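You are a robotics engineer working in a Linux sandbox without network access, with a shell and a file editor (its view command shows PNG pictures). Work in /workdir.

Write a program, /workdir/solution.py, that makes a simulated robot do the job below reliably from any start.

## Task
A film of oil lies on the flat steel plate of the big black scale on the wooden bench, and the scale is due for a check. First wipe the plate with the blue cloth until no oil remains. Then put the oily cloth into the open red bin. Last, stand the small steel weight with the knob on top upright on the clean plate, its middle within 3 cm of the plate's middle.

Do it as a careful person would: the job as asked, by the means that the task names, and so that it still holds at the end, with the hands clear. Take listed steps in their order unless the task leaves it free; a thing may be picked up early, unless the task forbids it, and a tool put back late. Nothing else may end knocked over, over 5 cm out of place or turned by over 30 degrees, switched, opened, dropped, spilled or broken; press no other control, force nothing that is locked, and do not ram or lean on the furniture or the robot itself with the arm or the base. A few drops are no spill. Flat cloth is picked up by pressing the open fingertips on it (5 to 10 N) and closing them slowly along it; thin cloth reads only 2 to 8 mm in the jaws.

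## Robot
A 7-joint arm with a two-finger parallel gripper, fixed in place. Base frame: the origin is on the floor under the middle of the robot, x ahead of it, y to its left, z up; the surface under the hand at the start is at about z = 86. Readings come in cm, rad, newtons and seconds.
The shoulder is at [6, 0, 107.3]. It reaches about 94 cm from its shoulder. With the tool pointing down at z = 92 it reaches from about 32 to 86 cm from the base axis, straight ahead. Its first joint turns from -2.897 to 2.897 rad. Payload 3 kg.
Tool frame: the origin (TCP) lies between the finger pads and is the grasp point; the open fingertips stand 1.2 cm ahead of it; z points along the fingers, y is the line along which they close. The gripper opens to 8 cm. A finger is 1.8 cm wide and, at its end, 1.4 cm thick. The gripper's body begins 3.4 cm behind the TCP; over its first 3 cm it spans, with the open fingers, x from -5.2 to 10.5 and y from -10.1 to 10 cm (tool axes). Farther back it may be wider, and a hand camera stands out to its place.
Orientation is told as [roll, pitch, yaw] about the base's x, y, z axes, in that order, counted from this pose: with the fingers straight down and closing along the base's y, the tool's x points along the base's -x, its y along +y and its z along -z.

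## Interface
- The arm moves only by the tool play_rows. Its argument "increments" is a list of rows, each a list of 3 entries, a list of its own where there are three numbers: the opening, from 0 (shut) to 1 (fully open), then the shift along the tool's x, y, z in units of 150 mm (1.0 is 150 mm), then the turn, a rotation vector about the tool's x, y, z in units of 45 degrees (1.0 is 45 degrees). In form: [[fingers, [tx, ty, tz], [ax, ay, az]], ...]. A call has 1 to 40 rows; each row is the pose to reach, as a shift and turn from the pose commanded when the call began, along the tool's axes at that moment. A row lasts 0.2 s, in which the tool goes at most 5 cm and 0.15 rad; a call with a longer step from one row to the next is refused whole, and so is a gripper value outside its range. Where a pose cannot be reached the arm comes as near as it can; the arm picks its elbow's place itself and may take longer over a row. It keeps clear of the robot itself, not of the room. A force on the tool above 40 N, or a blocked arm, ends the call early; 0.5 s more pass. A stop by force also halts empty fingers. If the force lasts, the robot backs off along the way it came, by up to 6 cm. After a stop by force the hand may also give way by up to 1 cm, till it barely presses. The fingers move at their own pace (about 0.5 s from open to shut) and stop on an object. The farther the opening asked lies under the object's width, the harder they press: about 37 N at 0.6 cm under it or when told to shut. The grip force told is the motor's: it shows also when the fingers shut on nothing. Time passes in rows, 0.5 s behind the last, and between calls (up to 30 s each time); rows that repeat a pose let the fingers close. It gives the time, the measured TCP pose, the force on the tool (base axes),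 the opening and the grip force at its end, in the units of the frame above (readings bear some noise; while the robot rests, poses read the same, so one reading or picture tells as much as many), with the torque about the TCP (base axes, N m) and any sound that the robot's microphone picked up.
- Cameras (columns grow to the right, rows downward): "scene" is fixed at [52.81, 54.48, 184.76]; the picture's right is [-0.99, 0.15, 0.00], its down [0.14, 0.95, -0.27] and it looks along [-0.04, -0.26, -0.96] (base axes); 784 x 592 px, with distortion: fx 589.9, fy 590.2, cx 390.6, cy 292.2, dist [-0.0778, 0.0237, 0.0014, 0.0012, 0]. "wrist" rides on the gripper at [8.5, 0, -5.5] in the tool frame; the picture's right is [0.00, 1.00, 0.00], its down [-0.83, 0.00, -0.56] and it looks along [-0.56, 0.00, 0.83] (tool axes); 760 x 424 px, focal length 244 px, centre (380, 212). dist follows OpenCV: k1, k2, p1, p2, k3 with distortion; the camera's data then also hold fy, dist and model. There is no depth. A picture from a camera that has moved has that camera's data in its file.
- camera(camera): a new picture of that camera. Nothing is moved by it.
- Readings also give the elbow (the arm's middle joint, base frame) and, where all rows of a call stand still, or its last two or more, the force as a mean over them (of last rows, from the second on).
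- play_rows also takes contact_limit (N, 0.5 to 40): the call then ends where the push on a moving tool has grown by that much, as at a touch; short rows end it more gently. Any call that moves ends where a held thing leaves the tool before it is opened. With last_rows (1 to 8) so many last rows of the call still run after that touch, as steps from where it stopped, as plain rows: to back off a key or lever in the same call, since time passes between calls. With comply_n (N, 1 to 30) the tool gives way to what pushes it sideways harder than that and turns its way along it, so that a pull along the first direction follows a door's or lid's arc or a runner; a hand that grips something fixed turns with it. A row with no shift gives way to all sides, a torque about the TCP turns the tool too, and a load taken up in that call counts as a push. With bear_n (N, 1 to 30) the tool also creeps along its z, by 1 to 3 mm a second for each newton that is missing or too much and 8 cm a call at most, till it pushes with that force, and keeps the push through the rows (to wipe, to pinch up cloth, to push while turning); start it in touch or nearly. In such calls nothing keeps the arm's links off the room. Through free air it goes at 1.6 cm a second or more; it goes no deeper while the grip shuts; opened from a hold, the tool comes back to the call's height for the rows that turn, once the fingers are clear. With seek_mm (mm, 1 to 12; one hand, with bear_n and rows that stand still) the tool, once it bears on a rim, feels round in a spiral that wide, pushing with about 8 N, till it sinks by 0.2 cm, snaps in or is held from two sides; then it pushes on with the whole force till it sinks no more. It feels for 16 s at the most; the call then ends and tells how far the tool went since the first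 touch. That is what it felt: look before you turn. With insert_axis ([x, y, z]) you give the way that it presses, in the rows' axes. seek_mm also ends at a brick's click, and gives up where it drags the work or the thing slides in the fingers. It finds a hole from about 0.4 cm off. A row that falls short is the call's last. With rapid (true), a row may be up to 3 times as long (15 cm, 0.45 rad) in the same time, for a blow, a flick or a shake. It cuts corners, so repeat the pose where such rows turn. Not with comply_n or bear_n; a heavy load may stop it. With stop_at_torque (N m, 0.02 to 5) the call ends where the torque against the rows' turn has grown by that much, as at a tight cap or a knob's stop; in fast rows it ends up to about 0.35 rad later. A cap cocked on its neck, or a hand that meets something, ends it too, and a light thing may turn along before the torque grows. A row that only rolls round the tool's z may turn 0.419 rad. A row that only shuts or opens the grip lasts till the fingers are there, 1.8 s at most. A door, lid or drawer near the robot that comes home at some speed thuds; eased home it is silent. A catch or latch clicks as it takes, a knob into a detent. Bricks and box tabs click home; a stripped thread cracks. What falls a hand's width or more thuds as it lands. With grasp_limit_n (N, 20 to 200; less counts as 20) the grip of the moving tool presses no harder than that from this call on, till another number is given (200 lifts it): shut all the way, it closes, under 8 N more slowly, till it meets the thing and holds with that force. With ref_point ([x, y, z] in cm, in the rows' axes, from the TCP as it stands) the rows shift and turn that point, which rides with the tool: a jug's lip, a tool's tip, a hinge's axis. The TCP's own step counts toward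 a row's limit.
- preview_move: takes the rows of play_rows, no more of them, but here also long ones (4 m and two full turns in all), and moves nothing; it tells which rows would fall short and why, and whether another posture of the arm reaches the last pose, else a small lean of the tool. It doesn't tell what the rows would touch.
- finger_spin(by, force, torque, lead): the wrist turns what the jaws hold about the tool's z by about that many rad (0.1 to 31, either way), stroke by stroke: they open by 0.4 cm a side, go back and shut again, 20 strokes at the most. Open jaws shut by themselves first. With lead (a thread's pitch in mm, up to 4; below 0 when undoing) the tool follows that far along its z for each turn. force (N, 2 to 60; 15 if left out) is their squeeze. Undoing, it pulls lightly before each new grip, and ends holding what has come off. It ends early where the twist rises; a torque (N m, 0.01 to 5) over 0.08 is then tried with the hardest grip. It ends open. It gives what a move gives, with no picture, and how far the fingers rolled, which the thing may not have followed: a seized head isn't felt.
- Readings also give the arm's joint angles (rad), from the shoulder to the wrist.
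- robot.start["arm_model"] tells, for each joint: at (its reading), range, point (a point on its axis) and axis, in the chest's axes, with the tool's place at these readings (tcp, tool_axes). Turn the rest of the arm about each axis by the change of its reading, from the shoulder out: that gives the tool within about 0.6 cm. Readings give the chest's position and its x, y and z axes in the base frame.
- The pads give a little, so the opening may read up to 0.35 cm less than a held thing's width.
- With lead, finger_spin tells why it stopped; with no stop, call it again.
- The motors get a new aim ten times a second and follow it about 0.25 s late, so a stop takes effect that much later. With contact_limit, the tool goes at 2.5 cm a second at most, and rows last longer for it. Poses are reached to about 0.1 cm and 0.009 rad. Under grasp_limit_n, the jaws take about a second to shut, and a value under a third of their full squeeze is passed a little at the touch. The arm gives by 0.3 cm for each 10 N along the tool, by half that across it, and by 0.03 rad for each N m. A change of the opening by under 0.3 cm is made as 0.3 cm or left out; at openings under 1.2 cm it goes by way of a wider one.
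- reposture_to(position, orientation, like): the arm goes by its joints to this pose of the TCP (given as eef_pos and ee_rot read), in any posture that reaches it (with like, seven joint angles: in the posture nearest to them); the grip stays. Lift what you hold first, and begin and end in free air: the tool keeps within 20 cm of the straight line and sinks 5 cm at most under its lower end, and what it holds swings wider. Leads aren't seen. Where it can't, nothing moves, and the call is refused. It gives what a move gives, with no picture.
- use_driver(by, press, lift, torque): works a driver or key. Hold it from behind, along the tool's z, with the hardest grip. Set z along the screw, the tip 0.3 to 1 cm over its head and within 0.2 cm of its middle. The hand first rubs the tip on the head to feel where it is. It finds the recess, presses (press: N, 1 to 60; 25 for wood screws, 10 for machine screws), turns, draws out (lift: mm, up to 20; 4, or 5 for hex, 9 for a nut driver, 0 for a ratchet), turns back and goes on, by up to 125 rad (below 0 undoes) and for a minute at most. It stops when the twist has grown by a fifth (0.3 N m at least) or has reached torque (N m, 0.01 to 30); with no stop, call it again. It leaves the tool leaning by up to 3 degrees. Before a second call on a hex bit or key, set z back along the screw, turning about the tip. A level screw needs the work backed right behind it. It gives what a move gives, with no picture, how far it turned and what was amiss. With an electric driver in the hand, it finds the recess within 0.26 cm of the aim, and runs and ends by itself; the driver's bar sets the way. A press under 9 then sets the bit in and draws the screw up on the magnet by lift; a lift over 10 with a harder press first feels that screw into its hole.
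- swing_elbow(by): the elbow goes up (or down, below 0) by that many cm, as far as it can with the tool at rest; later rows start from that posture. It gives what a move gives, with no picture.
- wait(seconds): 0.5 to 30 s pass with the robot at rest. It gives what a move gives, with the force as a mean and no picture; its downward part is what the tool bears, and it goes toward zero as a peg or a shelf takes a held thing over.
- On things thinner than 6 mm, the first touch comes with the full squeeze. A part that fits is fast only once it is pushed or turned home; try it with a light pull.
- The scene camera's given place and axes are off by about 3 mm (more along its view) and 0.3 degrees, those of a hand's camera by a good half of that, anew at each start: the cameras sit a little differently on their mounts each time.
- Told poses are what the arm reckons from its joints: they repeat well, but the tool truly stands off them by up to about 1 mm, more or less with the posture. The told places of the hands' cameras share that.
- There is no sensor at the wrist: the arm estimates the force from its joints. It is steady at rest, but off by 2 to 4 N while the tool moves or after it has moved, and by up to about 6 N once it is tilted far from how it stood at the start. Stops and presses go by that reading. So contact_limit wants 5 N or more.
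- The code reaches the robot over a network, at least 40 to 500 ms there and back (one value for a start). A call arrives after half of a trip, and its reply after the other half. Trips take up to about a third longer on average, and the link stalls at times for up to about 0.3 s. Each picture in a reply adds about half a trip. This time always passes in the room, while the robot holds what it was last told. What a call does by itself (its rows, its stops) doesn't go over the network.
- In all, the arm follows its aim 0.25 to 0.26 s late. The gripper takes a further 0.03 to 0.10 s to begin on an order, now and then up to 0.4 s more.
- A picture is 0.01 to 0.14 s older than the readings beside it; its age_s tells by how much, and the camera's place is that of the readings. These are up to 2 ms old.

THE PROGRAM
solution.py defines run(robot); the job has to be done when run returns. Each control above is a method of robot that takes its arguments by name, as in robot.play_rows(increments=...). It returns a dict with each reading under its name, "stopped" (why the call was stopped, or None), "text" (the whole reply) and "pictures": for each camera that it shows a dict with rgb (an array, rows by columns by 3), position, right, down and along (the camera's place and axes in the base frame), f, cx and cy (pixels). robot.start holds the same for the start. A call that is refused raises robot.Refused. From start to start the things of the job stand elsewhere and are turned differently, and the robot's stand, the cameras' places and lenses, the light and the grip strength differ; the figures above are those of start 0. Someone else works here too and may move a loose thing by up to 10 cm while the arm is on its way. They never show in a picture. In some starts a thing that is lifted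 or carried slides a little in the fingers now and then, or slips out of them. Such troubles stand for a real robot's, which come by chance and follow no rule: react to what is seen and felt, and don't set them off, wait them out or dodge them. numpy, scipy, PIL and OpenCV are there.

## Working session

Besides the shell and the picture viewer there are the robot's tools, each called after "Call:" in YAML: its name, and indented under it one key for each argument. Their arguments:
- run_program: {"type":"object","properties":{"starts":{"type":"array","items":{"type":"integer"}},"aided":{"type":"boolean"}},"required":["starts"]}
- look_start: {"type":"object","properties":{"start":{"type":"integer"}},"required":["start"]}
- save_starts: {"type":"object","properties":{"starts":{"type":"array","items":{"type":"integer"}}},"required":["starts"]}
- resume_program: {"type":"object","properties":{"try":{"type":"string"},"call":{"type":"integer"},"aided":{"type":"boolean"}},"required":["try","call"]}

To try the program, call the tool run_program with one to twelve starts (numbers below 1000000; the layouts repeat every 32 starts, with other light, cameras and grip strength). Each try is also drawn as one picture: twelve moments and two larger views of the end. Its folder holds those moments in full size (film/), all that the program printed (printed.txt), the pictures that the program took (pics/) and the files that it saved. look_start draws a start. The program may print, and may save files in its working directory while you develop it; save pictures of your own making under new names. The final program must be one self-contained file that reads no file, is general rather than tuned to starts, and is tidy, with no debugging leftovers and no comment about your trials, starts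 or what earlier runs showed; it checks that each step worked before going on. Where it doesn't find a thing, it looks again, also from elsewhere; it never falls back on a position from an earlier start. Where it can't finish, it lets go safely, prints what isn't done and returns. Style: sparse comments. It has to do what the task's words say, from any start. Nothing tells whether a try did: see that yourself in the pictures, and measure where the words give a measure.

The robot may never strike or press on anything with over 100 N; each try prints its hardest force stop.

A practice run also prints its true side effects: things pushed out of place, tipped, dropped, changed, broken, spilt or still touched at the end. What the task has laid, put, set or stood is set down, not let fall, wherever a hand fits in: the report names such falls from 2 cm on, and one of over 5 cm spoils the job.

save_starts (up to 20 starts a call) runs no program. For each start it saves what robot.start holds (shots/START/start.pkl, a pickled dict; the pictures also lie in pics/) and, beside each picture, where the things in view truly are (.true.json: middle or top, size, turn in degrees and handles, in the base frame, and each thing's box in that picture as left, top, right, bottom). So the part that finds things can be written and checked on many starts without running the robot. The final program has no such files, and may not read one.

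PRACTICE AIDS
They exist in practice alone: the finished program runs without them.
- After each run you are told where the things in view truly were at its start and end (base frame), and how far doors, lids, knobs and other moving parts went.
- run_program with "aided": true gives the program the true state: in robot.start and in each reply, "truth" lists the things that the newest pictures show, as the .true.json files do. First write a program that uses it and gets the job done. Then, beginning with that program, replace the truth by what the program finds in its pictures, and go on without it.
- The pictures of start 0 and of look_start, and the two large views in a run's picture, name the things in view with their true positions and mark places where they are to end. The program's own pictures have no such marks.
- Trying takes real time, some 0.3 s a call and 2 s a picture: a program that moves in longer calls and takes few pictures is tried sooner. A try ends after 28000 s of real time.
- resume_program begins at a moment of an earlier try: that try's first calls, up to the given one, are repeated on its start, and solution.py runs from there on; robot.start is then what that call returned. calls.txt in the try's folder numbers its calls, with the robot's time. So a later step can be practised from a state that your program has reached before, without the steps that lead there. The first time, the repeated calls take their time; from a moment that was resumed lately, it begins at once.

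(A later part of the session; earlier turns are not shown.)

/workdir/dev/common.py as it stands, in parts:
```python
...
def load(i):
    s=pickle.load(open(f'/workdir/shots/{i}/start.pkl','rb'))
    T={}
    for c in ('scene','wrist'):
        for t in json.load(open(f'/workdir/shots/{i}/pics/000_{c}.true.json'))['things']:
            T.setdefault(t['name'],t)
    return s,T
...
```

```bash
cd /workdir && ls && ls src dev runs && cat dev/build.sh && cat src/10_head.py src/20_see.py
```

```text
dev
out
pics
runs
shots
solution.py
src
start0
dev:
aid1.py
build.sh
c1.py
common.py
e1.py
e2.py
e3.py
lib0.py
ms.py
o1.py
o2.py
o3.py
o4.py
o5.py
sheet.py
sol.py
t1.py
t2.py
tab.py

runs:
003_start0
004_start28
005_start0
008_start14
008_start30
008_start9

src:
10_head.py
20_see.py
40_arm.py
50_room.py
99_dbg.py
#!/bin/bash
cd /workdir; cat src/[0-9]*.py > dev/sol.py
"""Wipe the oil off the scale, put the cloth into the bin, stand the weight on the plate.

Lengths are in cm, angles in rad, and places in the base frame.
"""
from collections import namedtuple
from itertools import product

import cv2
import numpy as np
from scipy import ndimage, optimize
from scipy.spatial.transform import Rotation

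BENCH = 86.0
PLATE_Z = BENCH + 5.2
PLATE_HALF = 11.5
PANEL_DEPTH = 8.5
BIN_HALF = np.array([8.0, 6.0])
BIN_Z = BENCH + 5.5
CLOTH_AREA = 395.0
HANDLE_DEPTH = 1.6
CLUTTER_Z = BENCH + 4.0
# The weight's outline as (height over its foot, radius).
PROFILE = np.array([(0, 1.38), (3.2, 1.38), (3.7, 0.48), (4.2, 0.48), (4.55, 0.9), (5.3, 0.7)])
RADIUS = 1.38
UP = np.array([0.0, 0.0, 1.0])

Rect = namedtuple("Rect", "xy yaw")
Cloth = namedtuple("Cloth", "xy area patch")
Wall = namedtuple("Wall", "xy normal")
Weight = namedtuple("Weight", "foot axis score")


class Failed(Exception):
    """A step could not be done."""


def heading(angle):
    return np.array([np.cos(angle), np.sin(angle)])


def bearing(vector):
    return float(np.arctan2(vector[1], vector[0]))


def turned(angle):
    return np.array([heading(angle), heading(angle + np.pi / 2)]).T


def wrapped(angle, period=2 * np.pi):
    return (angle + period / 2) % period - period / 2


def at_height(xy, z):
    xy = np.asarray(xy, float)[..., :2]
    return np.concatenate([xy, np.full(xy.shape[:-1] + (1,), float(z))], -1)


def grid(centre, half, step, yaw=0.0):
    """Square grid of places; the first index runs along the turned x axis."""
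    ticks = np.arange(-round(half / step), round(half / step) + 1) * step
    return np.stack(np.meshgrid(ticks, ticks, indexing="ij"), -1) @ turned(yaw).T + centre[:2]


def box_corners(x, y, z):
    return np.array(list(product(x, y, z)), float)


def disc(radius):
    return cv2.getStructuringElement(cv2.MORPH_ELLIPSE, (2 * radius + 1,) * 2)


def morph(mask, operation, radius):
    return cv2.morphologyEx(mask.astype(np.uint8), operation, disc(radius)) > 0


def blur(image, sigma):
    return cv2.GaussianBlur(np.asarray(image, np.float32), (0, 0), sigma)


def ramp(value, low, high):
    return np.clip((value - low) / (high - low), 0, 1)


# ---------------------------------------------------------------- seeing

class Shot:
    """A picture as log colour ratios, with its camera and the parts that the hand hides."""

    def __init__(self, picture, hand=None):
        self.camera = picture
        self.position = np.asarray(picture["position"], float)
        self.axes = np.array([picture[k] for k in ("right", "down", "along")], float)
        red, green, blue = np.moveaxis(np.log(blur(picture["rgb"], 0.7) + 4), -1, 0)
        self.warm = red - blue
        self.green = green - (red + blue) / 2
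        self.light = (red + green + blue) / 3
        self.valid = np.ones(red.shape, bool)
        if hand is not None:
            self._hide_hand(*hand)
        woody = self.valid & (abs(self.warm - 0.62) < 0.33) & (abs(self.green - 0.09) < 0.08)
        self.wood_warm = float(np.median(self.warm[woody])) if woody.sum() > 500 else 0.6
        self.wood = (self.valid & (abs(self.warm - self.wood_warm - 0.1) < 0.38)
                     & (abs(self.green - 0.08) < 0.13))
        self.red = self.valid & (self.warm > 0.85) & (self.green < -0.35)
        self.blue = self.valid & (self.warm < self.wood_warm - 1.17) & (abs(self.green - 0.05) < 0.12)

    def _hide_hand(self, position, rotation, gap):
        hidden = np.zeros(self.valid.shape, np.uint8)
        for side in (-1, 1):
            tip = box_corners((-1, 1), side * (gap / 2 + np.array([0, 1.5])), (1.3, -0.8))
            root = box_corners((-1.3, 1.3), side * (gap / 2 + np.array([0, 2.9])), (-2.3, -3.6))
            self.fill(hidden, np.vstack([tip, root]) @ rotation.T + position)
        self.fill(hidden, box_corners((-2, 2), (-11, 11), (-3.4, -7)) @ rotation.T + position)
        self.valid = ~morph(hidden, cv2.MORPH_DILATE, 5)

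    def pixels(self, points):
        camera = self.camera
        local = (np.asarray(points, float) - self.position) @ self.axes.T
        depth = np.maximum(local[..., 2], 1e-3)
        x, y = np.clip(local[..., 0] / depth, -9, 9), np.clip(local[..., 1] / depth, -9, 9)
        if camera.get("dist") is not None:
            k1, k2, p1, p2, k3 = camera["dist"]
            r = np.minimum(x * x + y * y, 1.5)
            gain = 1 + k1 * r + k2 * r ** 2 + k3 * r ** 3
            x, y = (x * gain + 2 * p1 * x * y + p2 * (r + 2 * x * x),
                    y * gain + 2 * p2 * x * y + p1 * (r + 2 * y * y))
        return np.stack([camera["f"] * x + camera["cx"],
                         camera.get("fy", camera["f"]) * y + camera["cy"]], -1).astype(np.float32)

    def sample(self, points, *images):
        """The images' values at these places; zero outside the picture."""
        where = self.pixels(points)
        shape, count = where.shape[:-1], where.size // 2
        where = np.resize(where, (-(-count // 1024), 1024, 2))
        values = [cv2.remap(np.asarray(image, np.float32), where, None, cv2.INTER_LINEAR)
                  .ravel()[:count].reshape(shape) for image in images]
        return values[0] if len(values) == 1 else values

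    def fill(self, canvas, points):
        hull = cv2.convexHull(np.round(self.pixels(points) * 16).astype(np.int32))
        cv2.fillConvexPoly(canvas, hull, 1, shift=4)
        return canvas


def plate_scores(shot, centre, half, step, yaw):
    """For each place, how much it looks like the middle of a plain grey square turned by yaw."""
    places = grid(centre, half + PLATE_HALF + 2, step, yaw)
    warm, green, light, valid = shot.sample(
        at_height(places, PLATE_Z), shot.warm, shot.green, shot.light, shot.valid)
    valid = morph(valid > 0.99, cv2.MORPH_ERODE, 1)
    slopes = [np.hypot(np.gradient(warm, step, axis=k), np.gradient(light, step, axis=k)) * valid
              for k in (0, 1)]
    steel = (1 - ramp(abs(warm - shot.wood_warm + 0.53), 0.28, 0.42)) * (abs(green) < 0.08)
    plain = np.where(valid, steel * (1 - ramp(np.maximum(*slopes), 0.12, 0.3)), 0.6)
    reach = round(PLATE_HALF / step)
    span = 2 * round((PLATE_HALF - 1.2) / step) + 1
    inside = ndimage.uniform_filter(plain, span, mode="constant")
    sides = []
    for k in (0, 1):
        line = ndimage.uniform_filter1d(np.tanh(slopes[k] / 0.25), span, 1 - k, mode="constant")
        sides += [np.roll(line, reach, k), np.roll(line, -reach, k)]
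    score = inside ** 3 * np.mean(np.sqrt(np.maximum(sides, 0)), 0) ** 2
    keep = (slice(reach + 2, -reach - 2),) * 2
    return score[keep], places[keep]


def find_plate(shot, near, within):
    """The plate's middle, with the yaw pointing away from the scale's panel."""
    def best(centre, half, step, yaws):
        found = []
        for yaw in yaws:
            score, places = plate_scores(shot, centre, half, step, yaw)
            found.append((score.max(), yaw, places.reshape(-1, 2)[score.argmax()]))
        return max(found, key=lambda entry: entry[0])

    _, yaw, xy = best(near, within, 0.5, np.radians(np.arange(0, 90, 3)))
    score, yaw, xy = best(xy, 1.5, 0.25, yaw + np.radians(np.arange(-3, 4)))
    DBG.append(score)
    if score < 0.3:
        return None
    band = box_corners(-PLATE_HALF - np.arange(2, 7), np.arange(-10, 11), [0])[:, :2]
    yaws = yaw + np.arange(4) * np.pi / 2
    wood = [shot.sample(at_height(band @ turned(a).T + xy, BENCH + 3), shot.wood).mean() for a in yaws]
    return Rect(xy, wrapped(yaws[np.argmin(wood)]))


def patches(mask, least):
    labels, count = ndimage.label(mask)
    sizes = np.bincount(labels.ravel(), minlength=count + 1)
    return [labels == k for k in range(1, count + 1) if sizes[k] >= least]


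def find_bin(shot, near, within):
    """Fit the bin's outline to the red parts of the picture; what is hidden or blue is left out."""
    step = 0.5
    places = grid(near, within + 12, step)
    red = shot.sample(at_height(places, BIN_Z - 2), shot.red) > 0.5
    vote = np.where(shot.red, 1.0, np.where(shot.valid & ~shot.blue, -1.0, 0.0)).astype(np.float32)
    corners = box_corners(BIN_HALF[0] * np.array([-1, 1]), BIN_HALF[1] * np.array([-1, 1]), (BENCH, BIN_Z))

    def outline(pose):
        points = corners.copy()
        points[:, :2] = corners[:, :2] @ turned(pose[2] / 8).T + pose[:2]
        return shot.fill(np.zeros(vote.shape, np.uint8), points)

    def misfit(pose):
        return -cv2.sumElems(cv2.copyTo(vote, outline(pose)))[0]

    found = []
    for patch in patches(morph(red, cv2.MORPH_OPEN, 1), 50 / step ** 2):
        starts = [np.r_[places[patch].mean(0), 8 * yaw] for yaw in np.arange(8) * np.pi / 8]
        for start in sorted(starts, key=misfit)[:3]:
            pose = optimize.minimize(misfit, start, method="Nelder-Mead", options=dict(
                initial_simplex=np.vstack([start, start + 1.5 * np.eye(3)]), xatol=0.05, fatol=2)).x
            inside = outline(pose) > 0
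            around = morph(inside, cv2.MORPH_DILATE, 6) & ~inside
            hits, misses = (vote[inside] > 0).sum(), (vote[inside] < 0).sum()
            whole = cv2.contourArea(cv2.convexHull(shot.pixels(corners + np.r_[pose[:2], 0])))
            if hits > 5 * misses and hits > 0.35 * whole and shot.red[around].mean() < 0.2:
                found.append(((hits - misses) / whole, Rect(pose[:2], pose[2] / 8)))
    return max(found, key=lambda entry: entry[0])[1] if found else None


def find_cloth(shot, near, within, z=BENCH):
    """The blue patch of about the cloth's size that lies among the things on the bench."""
    step = 0.4
    places = grid(near, within + 16, step)
    blue, valid, wood, green, warm = shot.sample(
        at_height(places, z), shot.blue, shot.valid, shot.wood, shot.green, shot.warm)
    found = []
    for patch in patches(morph(blue > 0.5, cv2.MORPH_OPEN, 2), 45 / step ** 2):
        area = patch.sum() * step ** 2
        ring = morph(patch, cv2.MORPH_DILATE, 6) & ~morph(patch, cv2.MORPH_DILATE, 2)
        seen = ring & (valid > 0.99)
        if area > 1.3 * CLOTH_AREA or seen.sum() < 0.5 * ring.sum() or np.median(green[patch]) < -0.035:
            continue
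        plain = ((wood > 0.5) | (warm > -0.2))[seen].mean()
        if plain > 0.7:
            found.append((plain * area * (0.3 + wood[seen].mean()), area, patch))
    if not found:
        return None
    _, area, patch = max(found, key=lambda entry: entry[0])
    # Aim near the middle, but well inside the patch.
    depth = ndimage.distance_transform_edt(patch)
    deep = places[depth >= 0.75 * depth.max()]
    xy = deep[np.linalg.norm(deep - places[patch].mean(0), axis=1).argmin()]
    return Cloth(xy, area, places[patch])


def find_wall(shot, near, within):
    """The line along which the tall drawer cabinet stands on the bench."""
    step = 0.25
    places = grid(near, within, step)
    away = places - shot.position[:2]
    away /= np.linalg.norm(away, axis=-1, keepdims=True) + 1e-6
    frame = shot.valid & (shot.warm < shot.wood_warm - 0.95) & (abs(shot.green + 0.06) < 0.085)
    foot = shot.sample(at_height(places, BENCH), frame) > 0.5
    for back in (1.0, 2.5):
        foot &= shot.sample(at_height(places - back * away, BENCH), shot.wood) > 0.5
    points = places[foot]
    best = (0, None, None)
    for angle in np.radians(np.arange(0, 180, 0.5)) if len(points) else ():
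        across = points @ heading(angle)
        cells = np.floor((across - across.min()) / 0.5).astype(int)
        middle = across.min() + 0.5 * (np.convolve(np.bincount(cells), [1, 1]).argmax())
        on_line = abs(across - middle) < 0.6
        length = len(np.unique(np.round(points[on_line] @ heading(angle + np.pi / 2))))
        if length + 1e-3 * on_line.sum() > best[0]:
            best = (length + 1e-3 * on_line.sum(), angle, on_line)
    if best[0] < 22:
        return None
    line = points[best[2]]
    xy = line.mean(0)
    normal = np.linalg.svd(line - xy, full_matrices=False)[2][1]
    normal *= -np.sign(normal @ xy)
    return Wall(xy + 0.4 * normal, normal)
```

```bash
cd /workdir && cat src/40_arm.py src/50_room.py src/99_dbg.py dev/aid1.py dev/common.py
```

```text
# ---------------------------------------------------------------- moving

# A pose is (x, y, z, yaw, lean x, lean y); the lean is the way the fingers point, times its angle.
FINGERS_DOWN = np.diag([-1.0, 1.0, -1.0])


def pose_of(position, yaw, lean=(0.0, 0.0)):
    return np.r_[position, yaw, lean]


def pitched(position, yaw, pitch):
    """The tool turned about its closing line; a positive pitch lowers the camera."""
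    return pose_of(position, yaw, pitch * heading(yaw))


def rotation_of(pose):
    pose = np.asarray(pose, float)
    zero = np.zeros_like(pose[..., 0])
    lean = Rotation.from_rotvec(np.stack([pose[..., 5], -pose[..., 4], zero], -1))
    yaw = Rotation.from_rotvec(np.stack([zero, zero, pose[..., 3]], -1))
    return (lean * yaw).as_matrix() @ FINGERS_DOWN


def shifted(pose, by):
    return pose + np.r_[by, 0, 0, 0]


def raised(pose, z):
    return np.r_[pose[:2], z, pose[3:]]


def drawn_back(pose, by):
    return shifted(pose, -by * rotation_of(pose)[:, 2])


class Arm:
    def __init__(self, robot):
        self.robot = robot
        self.state = robot.start
        self.opening = float(np.clip(self.gap / 8, 0, 1))
        model = robot.start["arm_model"]
        shoulder, elbow, wrist = (np.array(model["point"][k]) for k in (1, 3, 5))
        self.shoulder = shoulder + robot.start["chest position"]
        self.upper_arm = np.linalg.norm(elbow - shoulder)
        self.length = self.upper_arm + np.linalg.norm(wrist - elbow)
        offset = np.array(model["tool_axes"]) @ (wrist - model["tcp"])
        self.wrist_back, self.wrist_aside = -offset[2], np.hypot(*offset[:2])
        self.roll_range = model["range"][6]

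    @property
    def position(self):
        return np.array(self.state["eef_pos"], float)

    @property
    def rotation(self):
        return Rotation.from_euler("xyz", self.state["ee_rot"]).as_matrix() @ FINGERS_DOWN

    @property
    def gap(self):
        return self.state["finger_gap"]

    @property
    def pose(self):
        fingers = self.rotation[:, 2]
        lean = np.arccos(np.clip(-fingers[2], -1, 1)) * heading(bearing(fingers))
        upright = rotation_of(pose_of([0, 0, 0], 0, lean)) @ FINGERS_DOWN
        yaw = bearing(-(upright.T @ self.rotation)[:, 0])
        rough = self.facing(self.position) - self.state["joint angles"][6]
        return pose_of(self.position, rough + wrapped(yaw - rough), lean)

    def facing(self, place):
        return bearing(place[:2] - self.shoulder[:2])

    def within_roll(self, yaw, place):
        """The same yaw, counted so that it lies nearest to the middle of the last joint's range."""
        middle = self.facing(place) - np.mean(self.roll_range)
        return middle + wrapped(yaw - middle)

    def rows(self, poses, step, turn):
        position, rotation, last = self.position, self.rotation, self.pose
        rows = []
        for pose in poses:
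            change = pose - last
            count = max(1, int(np.ceil(max(np.linalg.norm(change[:3]) / step,
                                           (abs(change[3]) + np.linalg.norm(change[4:])) / turn))))
            for between in np.linspace(last, pose, count + 1)[1:]:
                shift = rotation.T @ (between[:3] - position) / 15
                spin = Rotation.from_matrix(rotation.T @ rotation_of(between)).as_rotvec() / (np.pi / 4)
                rows.append((between, [self.opening, shift.tolist(), spin.tolist()]))
            last = pose
        return rows

    def play(self, rows, **options):
        self.state = self.robot.play_rows(increments=rows, **options)
        trace(self, options)
        return self.state["stopped"]

    def follow(self, poses, step=4.0, turn=0.13, **options):
        """Go through the poses in turn; returns why the arm stopped early, if it did."""
        for k, _ in enumerate(poses):
            rows = self.rows(poses[:k + 1], step, turn)
            if len(rows) > 39:
                part = poses[:k] or [rows[37][0]]
                return (self.follow(part, step, turn, **options)
                        or self.follow(poses[k:], step, turn, **options))
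        return self.play([row for _, row in rows + rows[-1:]], **options)

    def reaches(self, poses):
        rows = [row for _, row in self.rows(poses, 12, 0.5)]
        try:
            text = self.robot.preview_move(increments=rows)["text"]
        except self.robot.Refused:
            return False
        print("preview", text)
        return "every row is in reach" in text

    def set_fingers(self, *gaps, **options):
        self.opening = gaps[-1] / 8
        return self.play([[gap / 8, [0, 0, 0], [0, 0, 0]] for gap in gaps], **options)

    def look(self, camera="wrist"):
        picture = self.robot.camera(camera=camera)["pictures"][camera]
        return Shot(picture, (self.position, self.rotation, self.gap) if camera == "wrist" else None)


# ---------------------------------------------------------------- keeping clear

def finger_points(gap):
    parts = []
    for side in (-1, 1):
        parts += [box_corners((-0.9, 0.9), side * (gap / 2 + np.array([0, 1.4])), (1.2, -0.6)),
                  box_corners((-1.2, 1.2), side * (gap / 2 + np.array([1.0, 2.6])), (-2.3,))]
    return np.vstack(parts)


def body_points():
    """The gripper's body, the box on its one side, the camera on the other, and the last link."""
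    across = np.linspace(-10.2, 10.2, 15)
    camera = [(x, y, z) for x, z in ((9.6, -4.9), (11.1, -6.8), (7.9, -6.2), (6.5, -7.5), (4.5, -8.3))
              for y in (-1.8, 1.8)]
    link = [np.r_[4.6 * heading(a), z] for a in np.arange(8) * np.pi / 4 for z in (-11, -20, -29)]
    return np.vstack([box_corners((-1.9, 1.9), across, (-3.4,)),
                      box_corners((-3.0, 3.0), across[::2], (-7.5, -12.0)),
                      box_corners((-5.3, -4.0, -3.0), (-1.8, 0, 1.8), (-4.4, -8.2)),
                      box_corners((-3.7, 3.7), (-9.0,), (-11.0, -15.0)), camera, link])


def rect_distance(points, rect, half, offset=0.0):
    """Signed distance in plan from a rectangle, whose middle lies offset along the yaw."""
    beyond = abs((points[..., :2] - rect.xy) @ turned(rect.yaw) - [offset, 0]) - half
    return np.linalg.norm(np.maximum(beyond, 0), axis=-1) + np.minimum(beyond.max(-1), 0)


def prism_distance(aside, above):
    return np.hypot(np.maximum(aside, 0), np.maximum(above, 0)) + np.minimum(np.maximum(aside, above), 0)


class Room:
    """What is known to stand on the bench, and how well poses of the hand keep off it."""

    def __init__(self, arm):
        self.arm = arm
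        self.plate = self.bin = self.wall = self.weight = self.clutter = None
        self.body = body_points()

    def panel_distance(self, points):
        return rect_distance(points, self.plate, (PLATE_HALF + PANEL_DEPTH / 2, PLATE_HALF + 1),
                             0.5 - PANEL_DEPTH / 2)

    def ground(self, places):
        height = np.where(self.panel_distance(places) < 0, BENCH + 3.4, BENCH)
        return np.where(rect_distance(places, self.plate, PLATE_HALF) < 0, PLATE_Z, height)

    def map_clutter(self, centre, shots, covered):
        """Low things may stand wherever no picture shows wood or the thing to be picked up."""
        places = grid(centre, 30, 0.5)
        free = np.zeros(places.shape[:2], bool)
        for shot in shots:
            free |= shot.sample(at_height(places, BENCH), shot.wood | covered(shot)) > 0.5
        free |= self.panel_distance(places) < 1.5
        if self.bin:
            free |= rect_distance(places, self.bin, BIN_HALF) < 1.5
        if self.wall:
            free |= (places - self.wall.xy) @ self.wall.normal < 1.5
        free = morph(free, cv2.MORPH_CLOSE, 2)
        self.clutter = (places[0, 0], 0.5 * ndimage.distance_transform_edt(free))

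    def wall_distance(self, points):
        if self.wall is None:
            return np.full(points.shape[:-1], 99.0)
        return (points[..., :2] - self.wall.xy) @ self.wall.normal - HANDLE_DEPTH

    def thing_distance(self, points, with_weight):
        z = points[..., 2]
        gaps = [z - BENCH,
                prism_distance(rect_distance(points, self.plate, PLATE_HALF), z - PLATE_Z),
                prism_distance(self.panel_distance(points), z - BENCH - 3.8)]
        if self.bin:
            gaps.append(prism_distance(abs(rect_distance(points, self.bin, BIN_HALF) + 0.2) - 0.3, z - BIN_Z))
        if self.weight and with_weight:
            middle = self.weight.foot + 2.6 * self.weight.axis
            gaps.append(prism_distance(np.linalg.norm(points[..., :2] - middle[:2], axis=-1) - 1.6,
                                       z - middle[2] - 2.8))
        if self.clutter:
            corner, distance = self.clutter
            cells = np.moveaxis((points[..., :2] - corner) / 0.5, -1, 0)
            aside = ndimage.map_coordinates(distance, cells, order=1, cval=9.0)
            gaps.append(prism_distance(aside, z - CLUTTER_Z) + 0.5)
        return np.min(gaps, 0)

    def rate(self, poses, gap, with_weight=False, support=None):
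        """A cost for each pose and its least clearance. The fingertips may touch the support."""
        arm, poses = self.arm, np.atleast_2d(poses)
        rotations = rotation_of(poses)
        fingers, body = (np.einsum("nij,pj->npi", rotations, points) + poses[:, None, :3]
                         for points in (finger_points(gap), self.body))
        if support is not None:
            fingers[..., 2] = np.maximum(fingers[..., 2], np.reshape(support, (-1, 1)) + 2.0)

        along = rotations[:, :, 2]
        flange = poses[:, :3] - arm.wrist_back * along
        to_shoulder = arm.shoulder - flange
        back = to_shoulder - np.sum(to_shoulder * along, -1, keepdims=True) * along
        back /= np.linalg.norm(back, axis=-1, keepdims=True)
        wrist = flange + arm.wrist_aside * back
        span = np.linalg.norm(wrist - arm.shoulder, axis=-1)
        roll = np.arctan2(np.sum(np.cross(back, rotations[:, :, 0]) * along, -1),
                          np.sum(back * rotations[:, :, 0], -1))
        roll_spare = np.ptp(arm.roll_range) / 2 - abs(wrapped(roll - np.mean(arm.roll_range)))
        joint = wrist[:, None] + np.cross(along, back)[:, None] * np.array([-8, 0, 8])[:, None]

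        terms = [(self.thing_distance(fingers, with_weight).min(1), 0.5),
                 (self.thing_distance(body, with_weight).min(1), 0.7),
                 (self.thing_distance(joint, with_weight).min(1) - 6, 1.5),
                 (self.wall_distance(fingers).min(1) + 0.3, 0.7),
                 (self.wall_distance(body).min(1), 1.5),
                 (self.wall_distance(joint).min(1) - 6, 1.5),
                 (arm.length - span, 0.7), (span - 26, 3.0), (10 * roll_spare - 1.5, 2.0)]
        cost = sum(np.exp(np.minimum(-spare / scale, 30)) for spare, scale in terms)
        return cost + 0.02 * roll ** 2, np.min([spare for spare, _ in terms], 0)

DBG=[]
import pickle
LOG=[]
def trace(arm,options):
    s=arm.state; LOG.append(dict(kind='move',t=s['time_s'],q=s['joint angles'],p=s['eef_pos'],rot=s['ee_rot'],gap=s['finger_gap']))
    print(s['time_s'],np.round(arm.pose,2).tolist(),'F',s['force'],'gap',s['finger_gap'],s['gripper_force'],'q',s['joint angles'],options or '',s['stopped'] or '')
def run(robot):
    arm=Arm(robot); room=Room(arm); T={}
    def snap(c='wrist'):
        r=robot.camera(camera=c); tr=r['truth']; tr=tr['things'] if isinstance(tr,dict) else tr
        T.update({t['name']:t for t in tr})
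        hand=(arm.position,arm.rotation,arm.gap) if c=='wrist' else None
        LOG.append(dict(kind='pic',pic=r['pictures'][c],hand=hand,truth=dict(T),seen=[t['name'] for t in tr]))
        return Shot(r['pictures'][c],hand)
    try:
        sc=snap('scene'); snap()
        pan=T['postal scale pan top']; room.plate=Rect(np.array(pan['top'][:2]),np.radians(pan['yaw']+90))
        b=T['reject bin']; room.bin=Rect(np.array(b['centre'][:2]),np.radians(b['yaw']))
        w=np.array(T['check weight']['centre']); w[2]=BENCH
        arm.opening=.7
        yaw=room.plate.yaw+.5*wrapped(arm.facing(w)-room.plate.yaw)
        arm.follow([pitched(at_height(w[:2]-20*heading(yaw),110),yaw,0.1)]); s1=snap()
        w=np.array(T['check weight']['centre']); w[2]=BENCH
        arm.follow([pitched(at_height(w[:2]-9*heading(yaw),100),yaw,0.25)]); s2=snap()
        w=np.array(T['check weight']['centre']); w[2]=BENCH
        room.wall=find_wall(s2,w,40) or find_wall(s1,w,40)
        print('wall',room.wall and ((room.wall.xy-room.plate.xy)@turned(room.plate.yaw),np.degrees(bearing(-room.wall.normal)-room.plate.yaw)))
        def covered(shot): return shot.blue|morph(shot.fill(np.zeros(shot.wood.shape,np.uint8),w+box_corners((-2,2),(-2,2),(0,6))),cv2.MORPH_DILATE,2)
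        room.map_clutter(w,[sc,s1,s2],covered)
        C=[];extra=[]
        for y,p,h,d in product(np.radians(np.arange(-180,180,5)),np.radians(np.arange(-50,46,5)),(2.6,3.0,3.4),(0,.35)):
            C.append(pitched(w+np.r_[-d*np.sign(p)*heading(y),h],arm.within_roll(y,w),p)); extra.append(.1*p*p+.15*(h-2.6)+.4*d)
        C=np.array(C); cost,cl=room.rate(C,5.6,support=BENCH); cost+=extra
        for k in np.argsort(cost)[:12]:
            g=C[k]; print('cand',np.round(g,2),round(cost[k],2),round(cl[k],2))
            if arm.reaches([drawn_back(g,7),g]): break
        arm.follow([drawn_back(g,7)]); snap()
        arm.follow([drawn_back(g,7)]); 
        arm.follow([g],step=.8,contact_limit=8); snap('scene')
        arm.set_fingers(3.4,0,0); snap()
        up=raised(drawn_back(g,4),PLATE_Z+g[2]-BENCH+2.5)
        pitch=g[4:]@heading(g[3]); foot=arm.rotation.T@(w-arm.position)
        C=np.array([pitched(np.zeros(3),arm.within_roll(y,room.plate.xy),pitch) for y in np.radians(np.arange(-180,180,10))])
        C[:,:3]=at_height(room.plate.xy,PLATE_Z)-rotation_of(C)@foot
        cost,cl=room.rate(C,5.6,support=PLATE_Z); cost+=.03*(C[:,3]-g[3])**2
        for k in np.argsort(cost)[:12]:
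            d=C[k]; print('put',np.round(d,2),round(cost[k],2),round(cl[k],2))
            if arm.reaches([up,shifted(d,2.5*UP),d]): break
        if arm.follow([drawn_back(g,2),up],step=1.5) or arm.follow([shifted(d,2.5*UP)],step=2.5) or arm.follow([shifted(d,-1*UP)],step=.3,contact_limit=5) is None: print('LOST')
        arm.set_fingers(3.4,5.6,5.6)
        arm.follow([drawn_back(arm.pose,7)],step=2); snap()
        arm.follow([pitched(at_height(room.plate.xy-4*heading(room.plate.yaw),108),room.plate.yaw,0)]); snap()
    finally:
        pickle.dump(LOG,open('log.pkl','wb'))
import pickle,json,numpy as np,cv2,glob
def load(i):
    s=pickle.load(open(f'/workdir/shots/{i}/start.pkl','rb'))
    T={}
    for c in ('scene','wrist'):
        for t in json.load(open(f'/workdir/shots/{i}/pics/000_{c}.true.json'))['things']:
            T.setdefault(t['name'],t)
    return s,T
def loadpic(path):
    p=json.load(open(path.replace('.png','.json')))
    for k in ('position','right','down','along','dist'):
        if k in p: p[k]=np.array(p[k],float)
    p['rgb']=np.ascontiguousarray(cv2.imread(path)[...,::-1])
    return p
def project(p,X):
    d=np.asarray(X,float)-p['position']
    z=d@p['along']; z=np.where(z>1e-3,z,np.nan)
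    x=d@p['right']/z; y=d@p['down']/z
    if 'dist' in p:
        k1,k2,p1,p2,k3=p['dist']; r=x*x+y*y
        g=1+k1*r+k2*r*r+k3*r**3
        x,y=x*g+2*p1*x*y+p2*(r+2*x*x), y*g+p1*(r+2*y*y)+2*p2*x*y
    return np.stack([p['f']*x+p['cx'],p.get('fy',p['f'])*y+p['cy']],-1)
def room(T):
    pan=T['postal scale pan top']; a=np.radians(pan['yaw']+90)
    return np.array(pan['top'][:2]),np.array([[np.cos(a),-np.sin(a)],[np.sin(a),np.cos(a)]])
def ortho(p,o,R,xr,yr,z,res):
    xs=np.arange(xr[0],xr[1],res); ys=np.arange(yr[1],yr[0],-res)
    X,Y=np.meshgrid(xs,ys)
    P=np.stack([X,Y],-1)@R.T+o
    uv=np.nan_to_num(project(p,np.dstack([P,np.full(X.shape,z)])),nan=-9).astype(np.float32)
    return cv2.remap(p['rgb'],uv[...,0],uv[...,1],cv2.INTER_CUBIC)
```

```bash
cd /workdir && cat runs/008_start14/printed.txt | cut -c1-260 | head -60; ls runs/008_start14 runs/008_start14/pics; cat dev/ms.py dev/o2.py dev/t1.py dev/t2.py; python -c "
import json
t=json.load(open('shots/0/pics/000_scene.true.json'))
for x in t['things']: print(x)
"
```

```text
2.9 [64.54, 40.61, 109.9, 0.26, 0.1, 0.03] F [-1.0, 0.6, 0.2] gap 5.6 0.1 q [0.654, 0.457, -0.051, 1.384, -0.012, 1.208, 0.347]  
4.7 [75.02, 43.59, 100.1, 0.27, 0.24, 0.07] F [0.4, -0.5, -1.8] gap 5.6 0.0 q [0.614, 0.843, -0.063, 1.045, -0.033, 1.014, 0.323]  
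wall (array([36.08155394, 24.70769788]), np.float64(-0.09440198059467755))
cand [8.345e+01 4.587e+01 8.940e+01 9.000e-02 7.000e-01 6.000e-02] 1.63 0.68
preview every row is in reach
7.8 [79.08, 45.42, 94.78, 0.09, 0.69, 0.06] F [-1.7, -0.8, -0.1] gap 5.6 0.1 q [0.801, 0.951, -0.339, 1.201, -0.23, 0.431, 0.777]  
9.0 [78.98, 45.5, 94.75, 0.09, 0.69, 0.06] F [-1.0, -0.4, -1.0] gap 5.6 0.0 q [0.803, 0.949, -0.34, 1.204, -0.232, 0.431, 0.778]  
12.7 [83.42, 45.86, 89.42, 0.09, 0.69, 0.06] F [-1.6, 0.0, -0.3] gap 5.6 0.1 q [0.684, 1.271, -0.286, 0.738, -0.182, 0.557, 0.719] {'contact_limit': 8} 
14.4 [83.42, 45.83, 89.39, 0.09, 0.7, 0.06] F [-1.1, -0.8, -0.5] gap 2.72 24.1 q [0.688, 1.265, -0.291, 0.75, -0.183, 0.546, 0.726]  
put [51.25 21.15 94.59 -0.52  0.6  -0.35] 0.39 0.97
preview every row is in reach
16.9 [80.87, 45.69, 97.11, 0.08, 0.69, 0.06] F [-0.7, -0.1, -0.3] gap 0.0 19.0 q [0.759, 0.99, -0.311, 1.061, -0.209, 0.524, 0.735]  stopped in row 8: the held thing left the tool; the commanded pose is now the measured one
LOST
18.3 [80.87, 45.7, 97.12, 0.08, 0.69, 0.06] F [-0.7, -0.2, -0.2] gap 5.6 0.1 q [0.759, 0.99, -0.311, 1.061, -0.209, 0.524, 0.735]  
19.9 [76.38, 45.33, 102.5, 0.08, 0.69, 0.06] F [-1.2, 0.5, -0.6] gap 5.6 0.1 q [0.857, 0.759, -0.356, 1.335, -0.258, 0.496, 0.778]  
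23.0 [47.59, 20.99, 108.0, 0.0, 0.0, 0.0] F [-0.4, 1.3, -1.9] gap 5.6 0.1 q [0.77, -0.264, -0.286, 2.327, -0.084, 1.066, 0.532]  
runs/008_start14:
calls.txt
film
film.png
log.pkl
pics
printed.txt
solution.py

runs/008_start14/pics:
000_scene.json
000_scene.png
000_wrist.json
000_wrist.png
001_scene.json
001_scene.png
002_wrist.json
002_wrist.png
004_wrist.json
004_wrist.png
006_wrist.json
006_wrist.png
010_wrist.json
010_wrist.png
014_scene.json
014_scene.png
016_wrist.json
016_wrist.png
022_wrist.json
022_wrist.png
024_wrist.json
024_wrist.png
import sys,cv2,numpy as np,glob
run=sys.argv[1]; ncol=int(sys.argv[2]); w=int(sys.argv[3])
ims=[]
for n in sys.argv[4:]:
    f=glob.glob(f'/workdir/runs/{run}*/pics/{n}*.png') or glob.glob(f'/workdir/runs/{run}*/{n}*')
    im=cv2.imread(f[0]); im=cv2.resize(im,(w,int(im.shape[0]*w/im.shape[1])),interpolation=cv2.INTER_AREA if w<im.shape[1] else cv2.INTER_CUBIC)
    cv2.putText(im,n,(5,18),0,.6,(0,255,255),1); ims.append(im)
rows=[]
for k in range(0,len(ims),ncol):
    r=ims[k:k+ncol]; h=max(i.shape[0] for i in r)
    r=[np.pad(i,((0,h-i.shape[0]),(0,0),(0,0))) for i in r]
    r=np.hstack(r); rows.append(np.pad(r,((0,0),(0,ncol*w-r.shape[1]),(0,0))))
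cv2.imwrite('/workdir/out/a.png',np.vstack(rows))
from common import *
import sys
run=glob.glob(f'/workdir/runs/{sys.argv[1]}*')[0]
o=np.array([float(sys.argv[2]),float(sys.argv[3])])
ims=[]
for n in sys.argv[4:]:
    p=loadpic(glob.glob(f'{run}/pics/{n}*.png')[0])
    im=ortho(p,o,np.eye(2),(-12,12),(-12,12),91.2,0.06)
    f=im.astype(np.float32)
    hp=np.clip(128+6*(cv2.GaussianBlur(f,(0,0),1)-cv2.GaussianBlur(f,(0,0),20)),0,255).astype(np.uint8)
    im=np.vstack([im,hp])[...,::-1].copy(); cv2.putText(im,n,(5,18),0,.6,(0,255,255),1)
    ims.append(im)
cv2.imwrite('/workdir/out/a.png',np.hstack(ims))
from common import *
import sol,time,sys
from sol import *
from scipy.spatial.transform import Rotation as Rot
ids=sorted(int(p.split('/')[-1]) for p in glob.glob('/workdir/shots/*'))
for cam in sys.argv[1:]:
  S=[]
  for i in ids:
    s,T=load(i); o,R=room(T)
    hand=(np.array(s['eef_pos']),Rot.from_euler('xyz',s['ee_rot']).as_matrix()@np.diag([-1,1,-1.]),s['finger_gap'])
    sh=Shot(s['pictures'][cam],hand if cam=='wrist' else None)
    c=np.array([6,0.]); W=90
    if cam=='wrist': c=o+[5,-4]; W=14
    p=find_plate(sh,c,W)
    f=lambda v:np.round(v,1).tolist()
    e=p and np.linalg.norm(p.xy-o); a=p and abs(np.degrees(wrapped(p.yaw-bearing(R[:,0]))))
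    S.append(DBG[-1])
    if p is None or e>1.1 or a>2: print(cam,i,p and (f((p.xy-o)@R),round(a)),round(DBG[-1],2))
  print(np.percentile(S,[0,5,25,50,100]))
from common import *
from sol import *
ims=[]
for i in (0,3,14,18):
    s,T=load(i); o,R=room(T); sh=Shot(s['pictures']['scene'])
    sc,pl=plate_scores(sh,o,60,.5,0); print(i,sc.max(),pl.reshape(-1,2)[sc.argmax()]-o,sh.wood_warm)
    ims.append(np.clip(sc*255,0,255))
{'name': 'microfiber cloth', 'centre': [58.2, 55.8, 86.1], 'corners': [[68.1, 65.5, 86.1], [48.4, 66.1, 86.2], [47.9, 46.6, 86.1], [67.1, 45.9, 86.1]], 'top_z': 86.3, 'own_corners': [[48.4, 66.1, 86.2], [47.9, 46.6, 86.1], [67.1, 45.9, 86.1], [68.1, 65.5, 86.1]], 'lies_open': 1.0, 'box': [294, 400, 428, 539]}
{'name': 'reject bin', 'centre': [36.6, 52.7, 88.7], 'size': [16.0, 12.0, 5.5], 'yaw': 81.0, 'tilt': 0, 'foot_top_z': [86.0, 91.5], 'box': [448, 373, 533, 480]}
{'name': 'check weight', 'centre': [82.2, 40.1, 88.7], 'size': [2.8, 2.7, 5.4], 'yaw': -180.0, 'tilt': 0, 'foot_top_z': [86.0, 91.4], 'box': [188, 380, 211, 400]}
{'name': 'postal scale pan top', 'top': [51.6, 26.0, 91.2], 'size': [22.0, 22.0], 'yaw': -90.0}
{'name': 'postal scale pan', 'centre': [51.6, 26.0, 90.9], 'moves': 'slides', 'axis': [0.0, 0.0, -1.0], 'now': 0.0, 'shut_open': [-0.1, 0.9], 'box': [294, 204, 452, 355]}
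{'name': 'postal scale', 'centre': [48.1, 25.5, 87.7], 'size': [24.9, 31.2, 3.4], 'yaw': -90.0, 'tilt': 0, 'foot_top_z': [86.0, 89.4], 'box': [294, 203, 495, 362]}
{'name': 'insert press ram', 'centre': [85.0, 7.0, 113.6], 'moves': 'slides', 'axis': [0.0, 0.0, -1.0], 'now': -0.0, 'shut_open': [-0.2, 7.2], 'box': [53, 72, 155, 186]}
{'name': 'postal scale tare button', 'centre': [36.3, 16.8, 89.1], 'handles': [[36.2, 16.8, 89.4]], 'moves': 'slides', 'axis': [0.23, 0.0, -0.97], 'now': -0.0, 'shut_open': [0.0, 0.2], 'box': [446, 212, 456, 222]}
{'name': 'insert press lever', 'centre': [85.9, 1.2, 124.7], 'handles': [[84.5, 1.2, 132.8]], 'moves': 'turns', 'axis': [0.0, -1.0, 0.0], 'pivot': [88.0, 1.2, 112.7], 'now': -0.0, 'shut_open': [0.0, 75.0], 'box': [17, -10, 107, 106]}
{'name': 'postal scale power switch', 'centre': [36.1, 35.4, 89.2], 'handles': [[35.9, 35.4, 89.5]], 'moves': 'turns', 'axis': [0.0, 1.0, 0.0], 'pivot': [36.1, 35.4, 89.0], 'now': -9.0, 'shut_open': [-9.0, 9.0], 'box': [463, 314, 482, 326]}
{'name': 'sensor housing', 'centre': [60.0, -5.0, 87.2], 'size': [5.0, 5.0, 2.4], 'yaw': -107.0, 'tilt': 0, 'foot_top_z': [86.0, 88.3], 'box': [288, 116, 319, 148]}
```

View /workdir/start0/pics/000_scene.png

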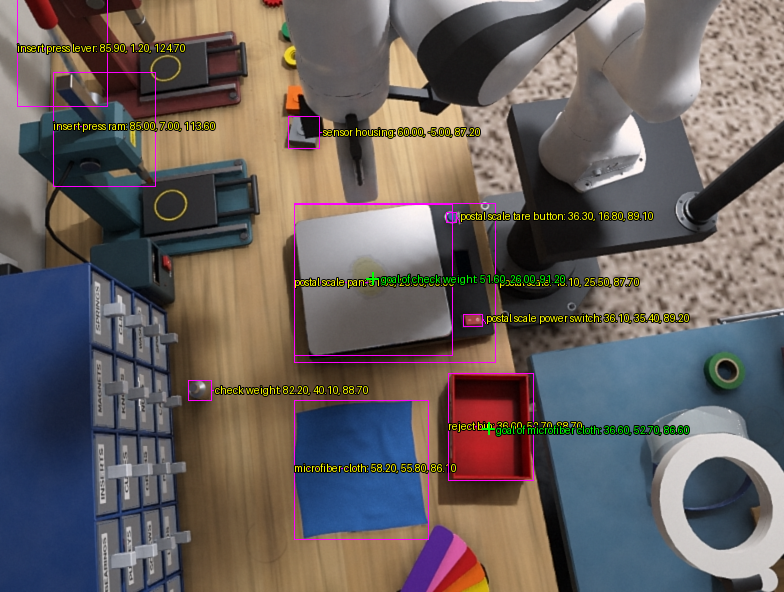

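```bash
cd /workdir/dev && python ms.py 008_start14 2 760 004_wrist 006_wrist 010_wrist 016_wrist 022_wrist 024_wrist; python - <<'E'
import pickle
L=pickle.load(open('/workdir/runs/008_start14/log.pkl','rb'))
for e in L:
    if e['kind']=='pic': print(e['truth']['check weight'])
E
```

```text
{'name': 'check weight', 'centre': [83.8, 45.9, 88.7], 'size': [2.8, 2.7, 5.4], 'yaw': -146.0, 'tilt': 0, 'foot_top_z': [86.0, 91.4]}
{'name': 'check weight', 'centre': [83.8, 45.9, 88.7], 'size': [2.8, 2.7, 5.4], 'yaw': -146.0, 'tilt': 0, 'foot_top_z': [86.0, 91.4]}
{'name': 'check weight', 'centre': [83.8, 45.9, 88.7], 'size': [2.8, 2.7, 5.4], 'yaw': -146.0, 'tilt': 0, 'foot_top_z': [86.0, 91.4]}
{'name': 'check weight', 'centre': [83.8, 45.9, 88.7], 'size': [2.8, 2.7, 5.4], 'yaw': -146.0, 'tilt': 0, 'foot_top_z': [86.0, 91.4]}
{'name': 'check weight', 'centre': [83.8, 45.9, 88.7], 'size': [2.8, 2.7, 5.4], 'yaw': -146.0, 'tilt': 0, 'foot_top_z': [86.0, 91.4]}
{'name': 'check weight', 'centre': [83.8, 45.9, 88.7], 'size': [2.8, 2.7, 5.4], 'yaw': -146.0, 'tilt': 0, 'foot_top_z': [86.0, 91.4]}
{'name': 'check weight', 'centre': [83.8, 45.9, 88.7], 'size': [2.8, 2.7, 5.4], 'yaw': -146.0, 'tilt': 0, 'foot_top_z': [86.0, 91.4]}
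{'name': 'check weight', 'centre': [83.3, 39.9, 87.4], 'size': [2.8, 2.7, 5.4], 'yaw': -162.0, 'tilt': 90, 'foot_top_z': [85.9, 89.0]}
{'name': 'check weight', 'centre': [83.3, 39.9, 87.4], 'size': [2.8, 2.7, 5.4], 'yaw': -162.0, 'tilt': 90, 'foot_top_z': [85.9, 89.0]}
```

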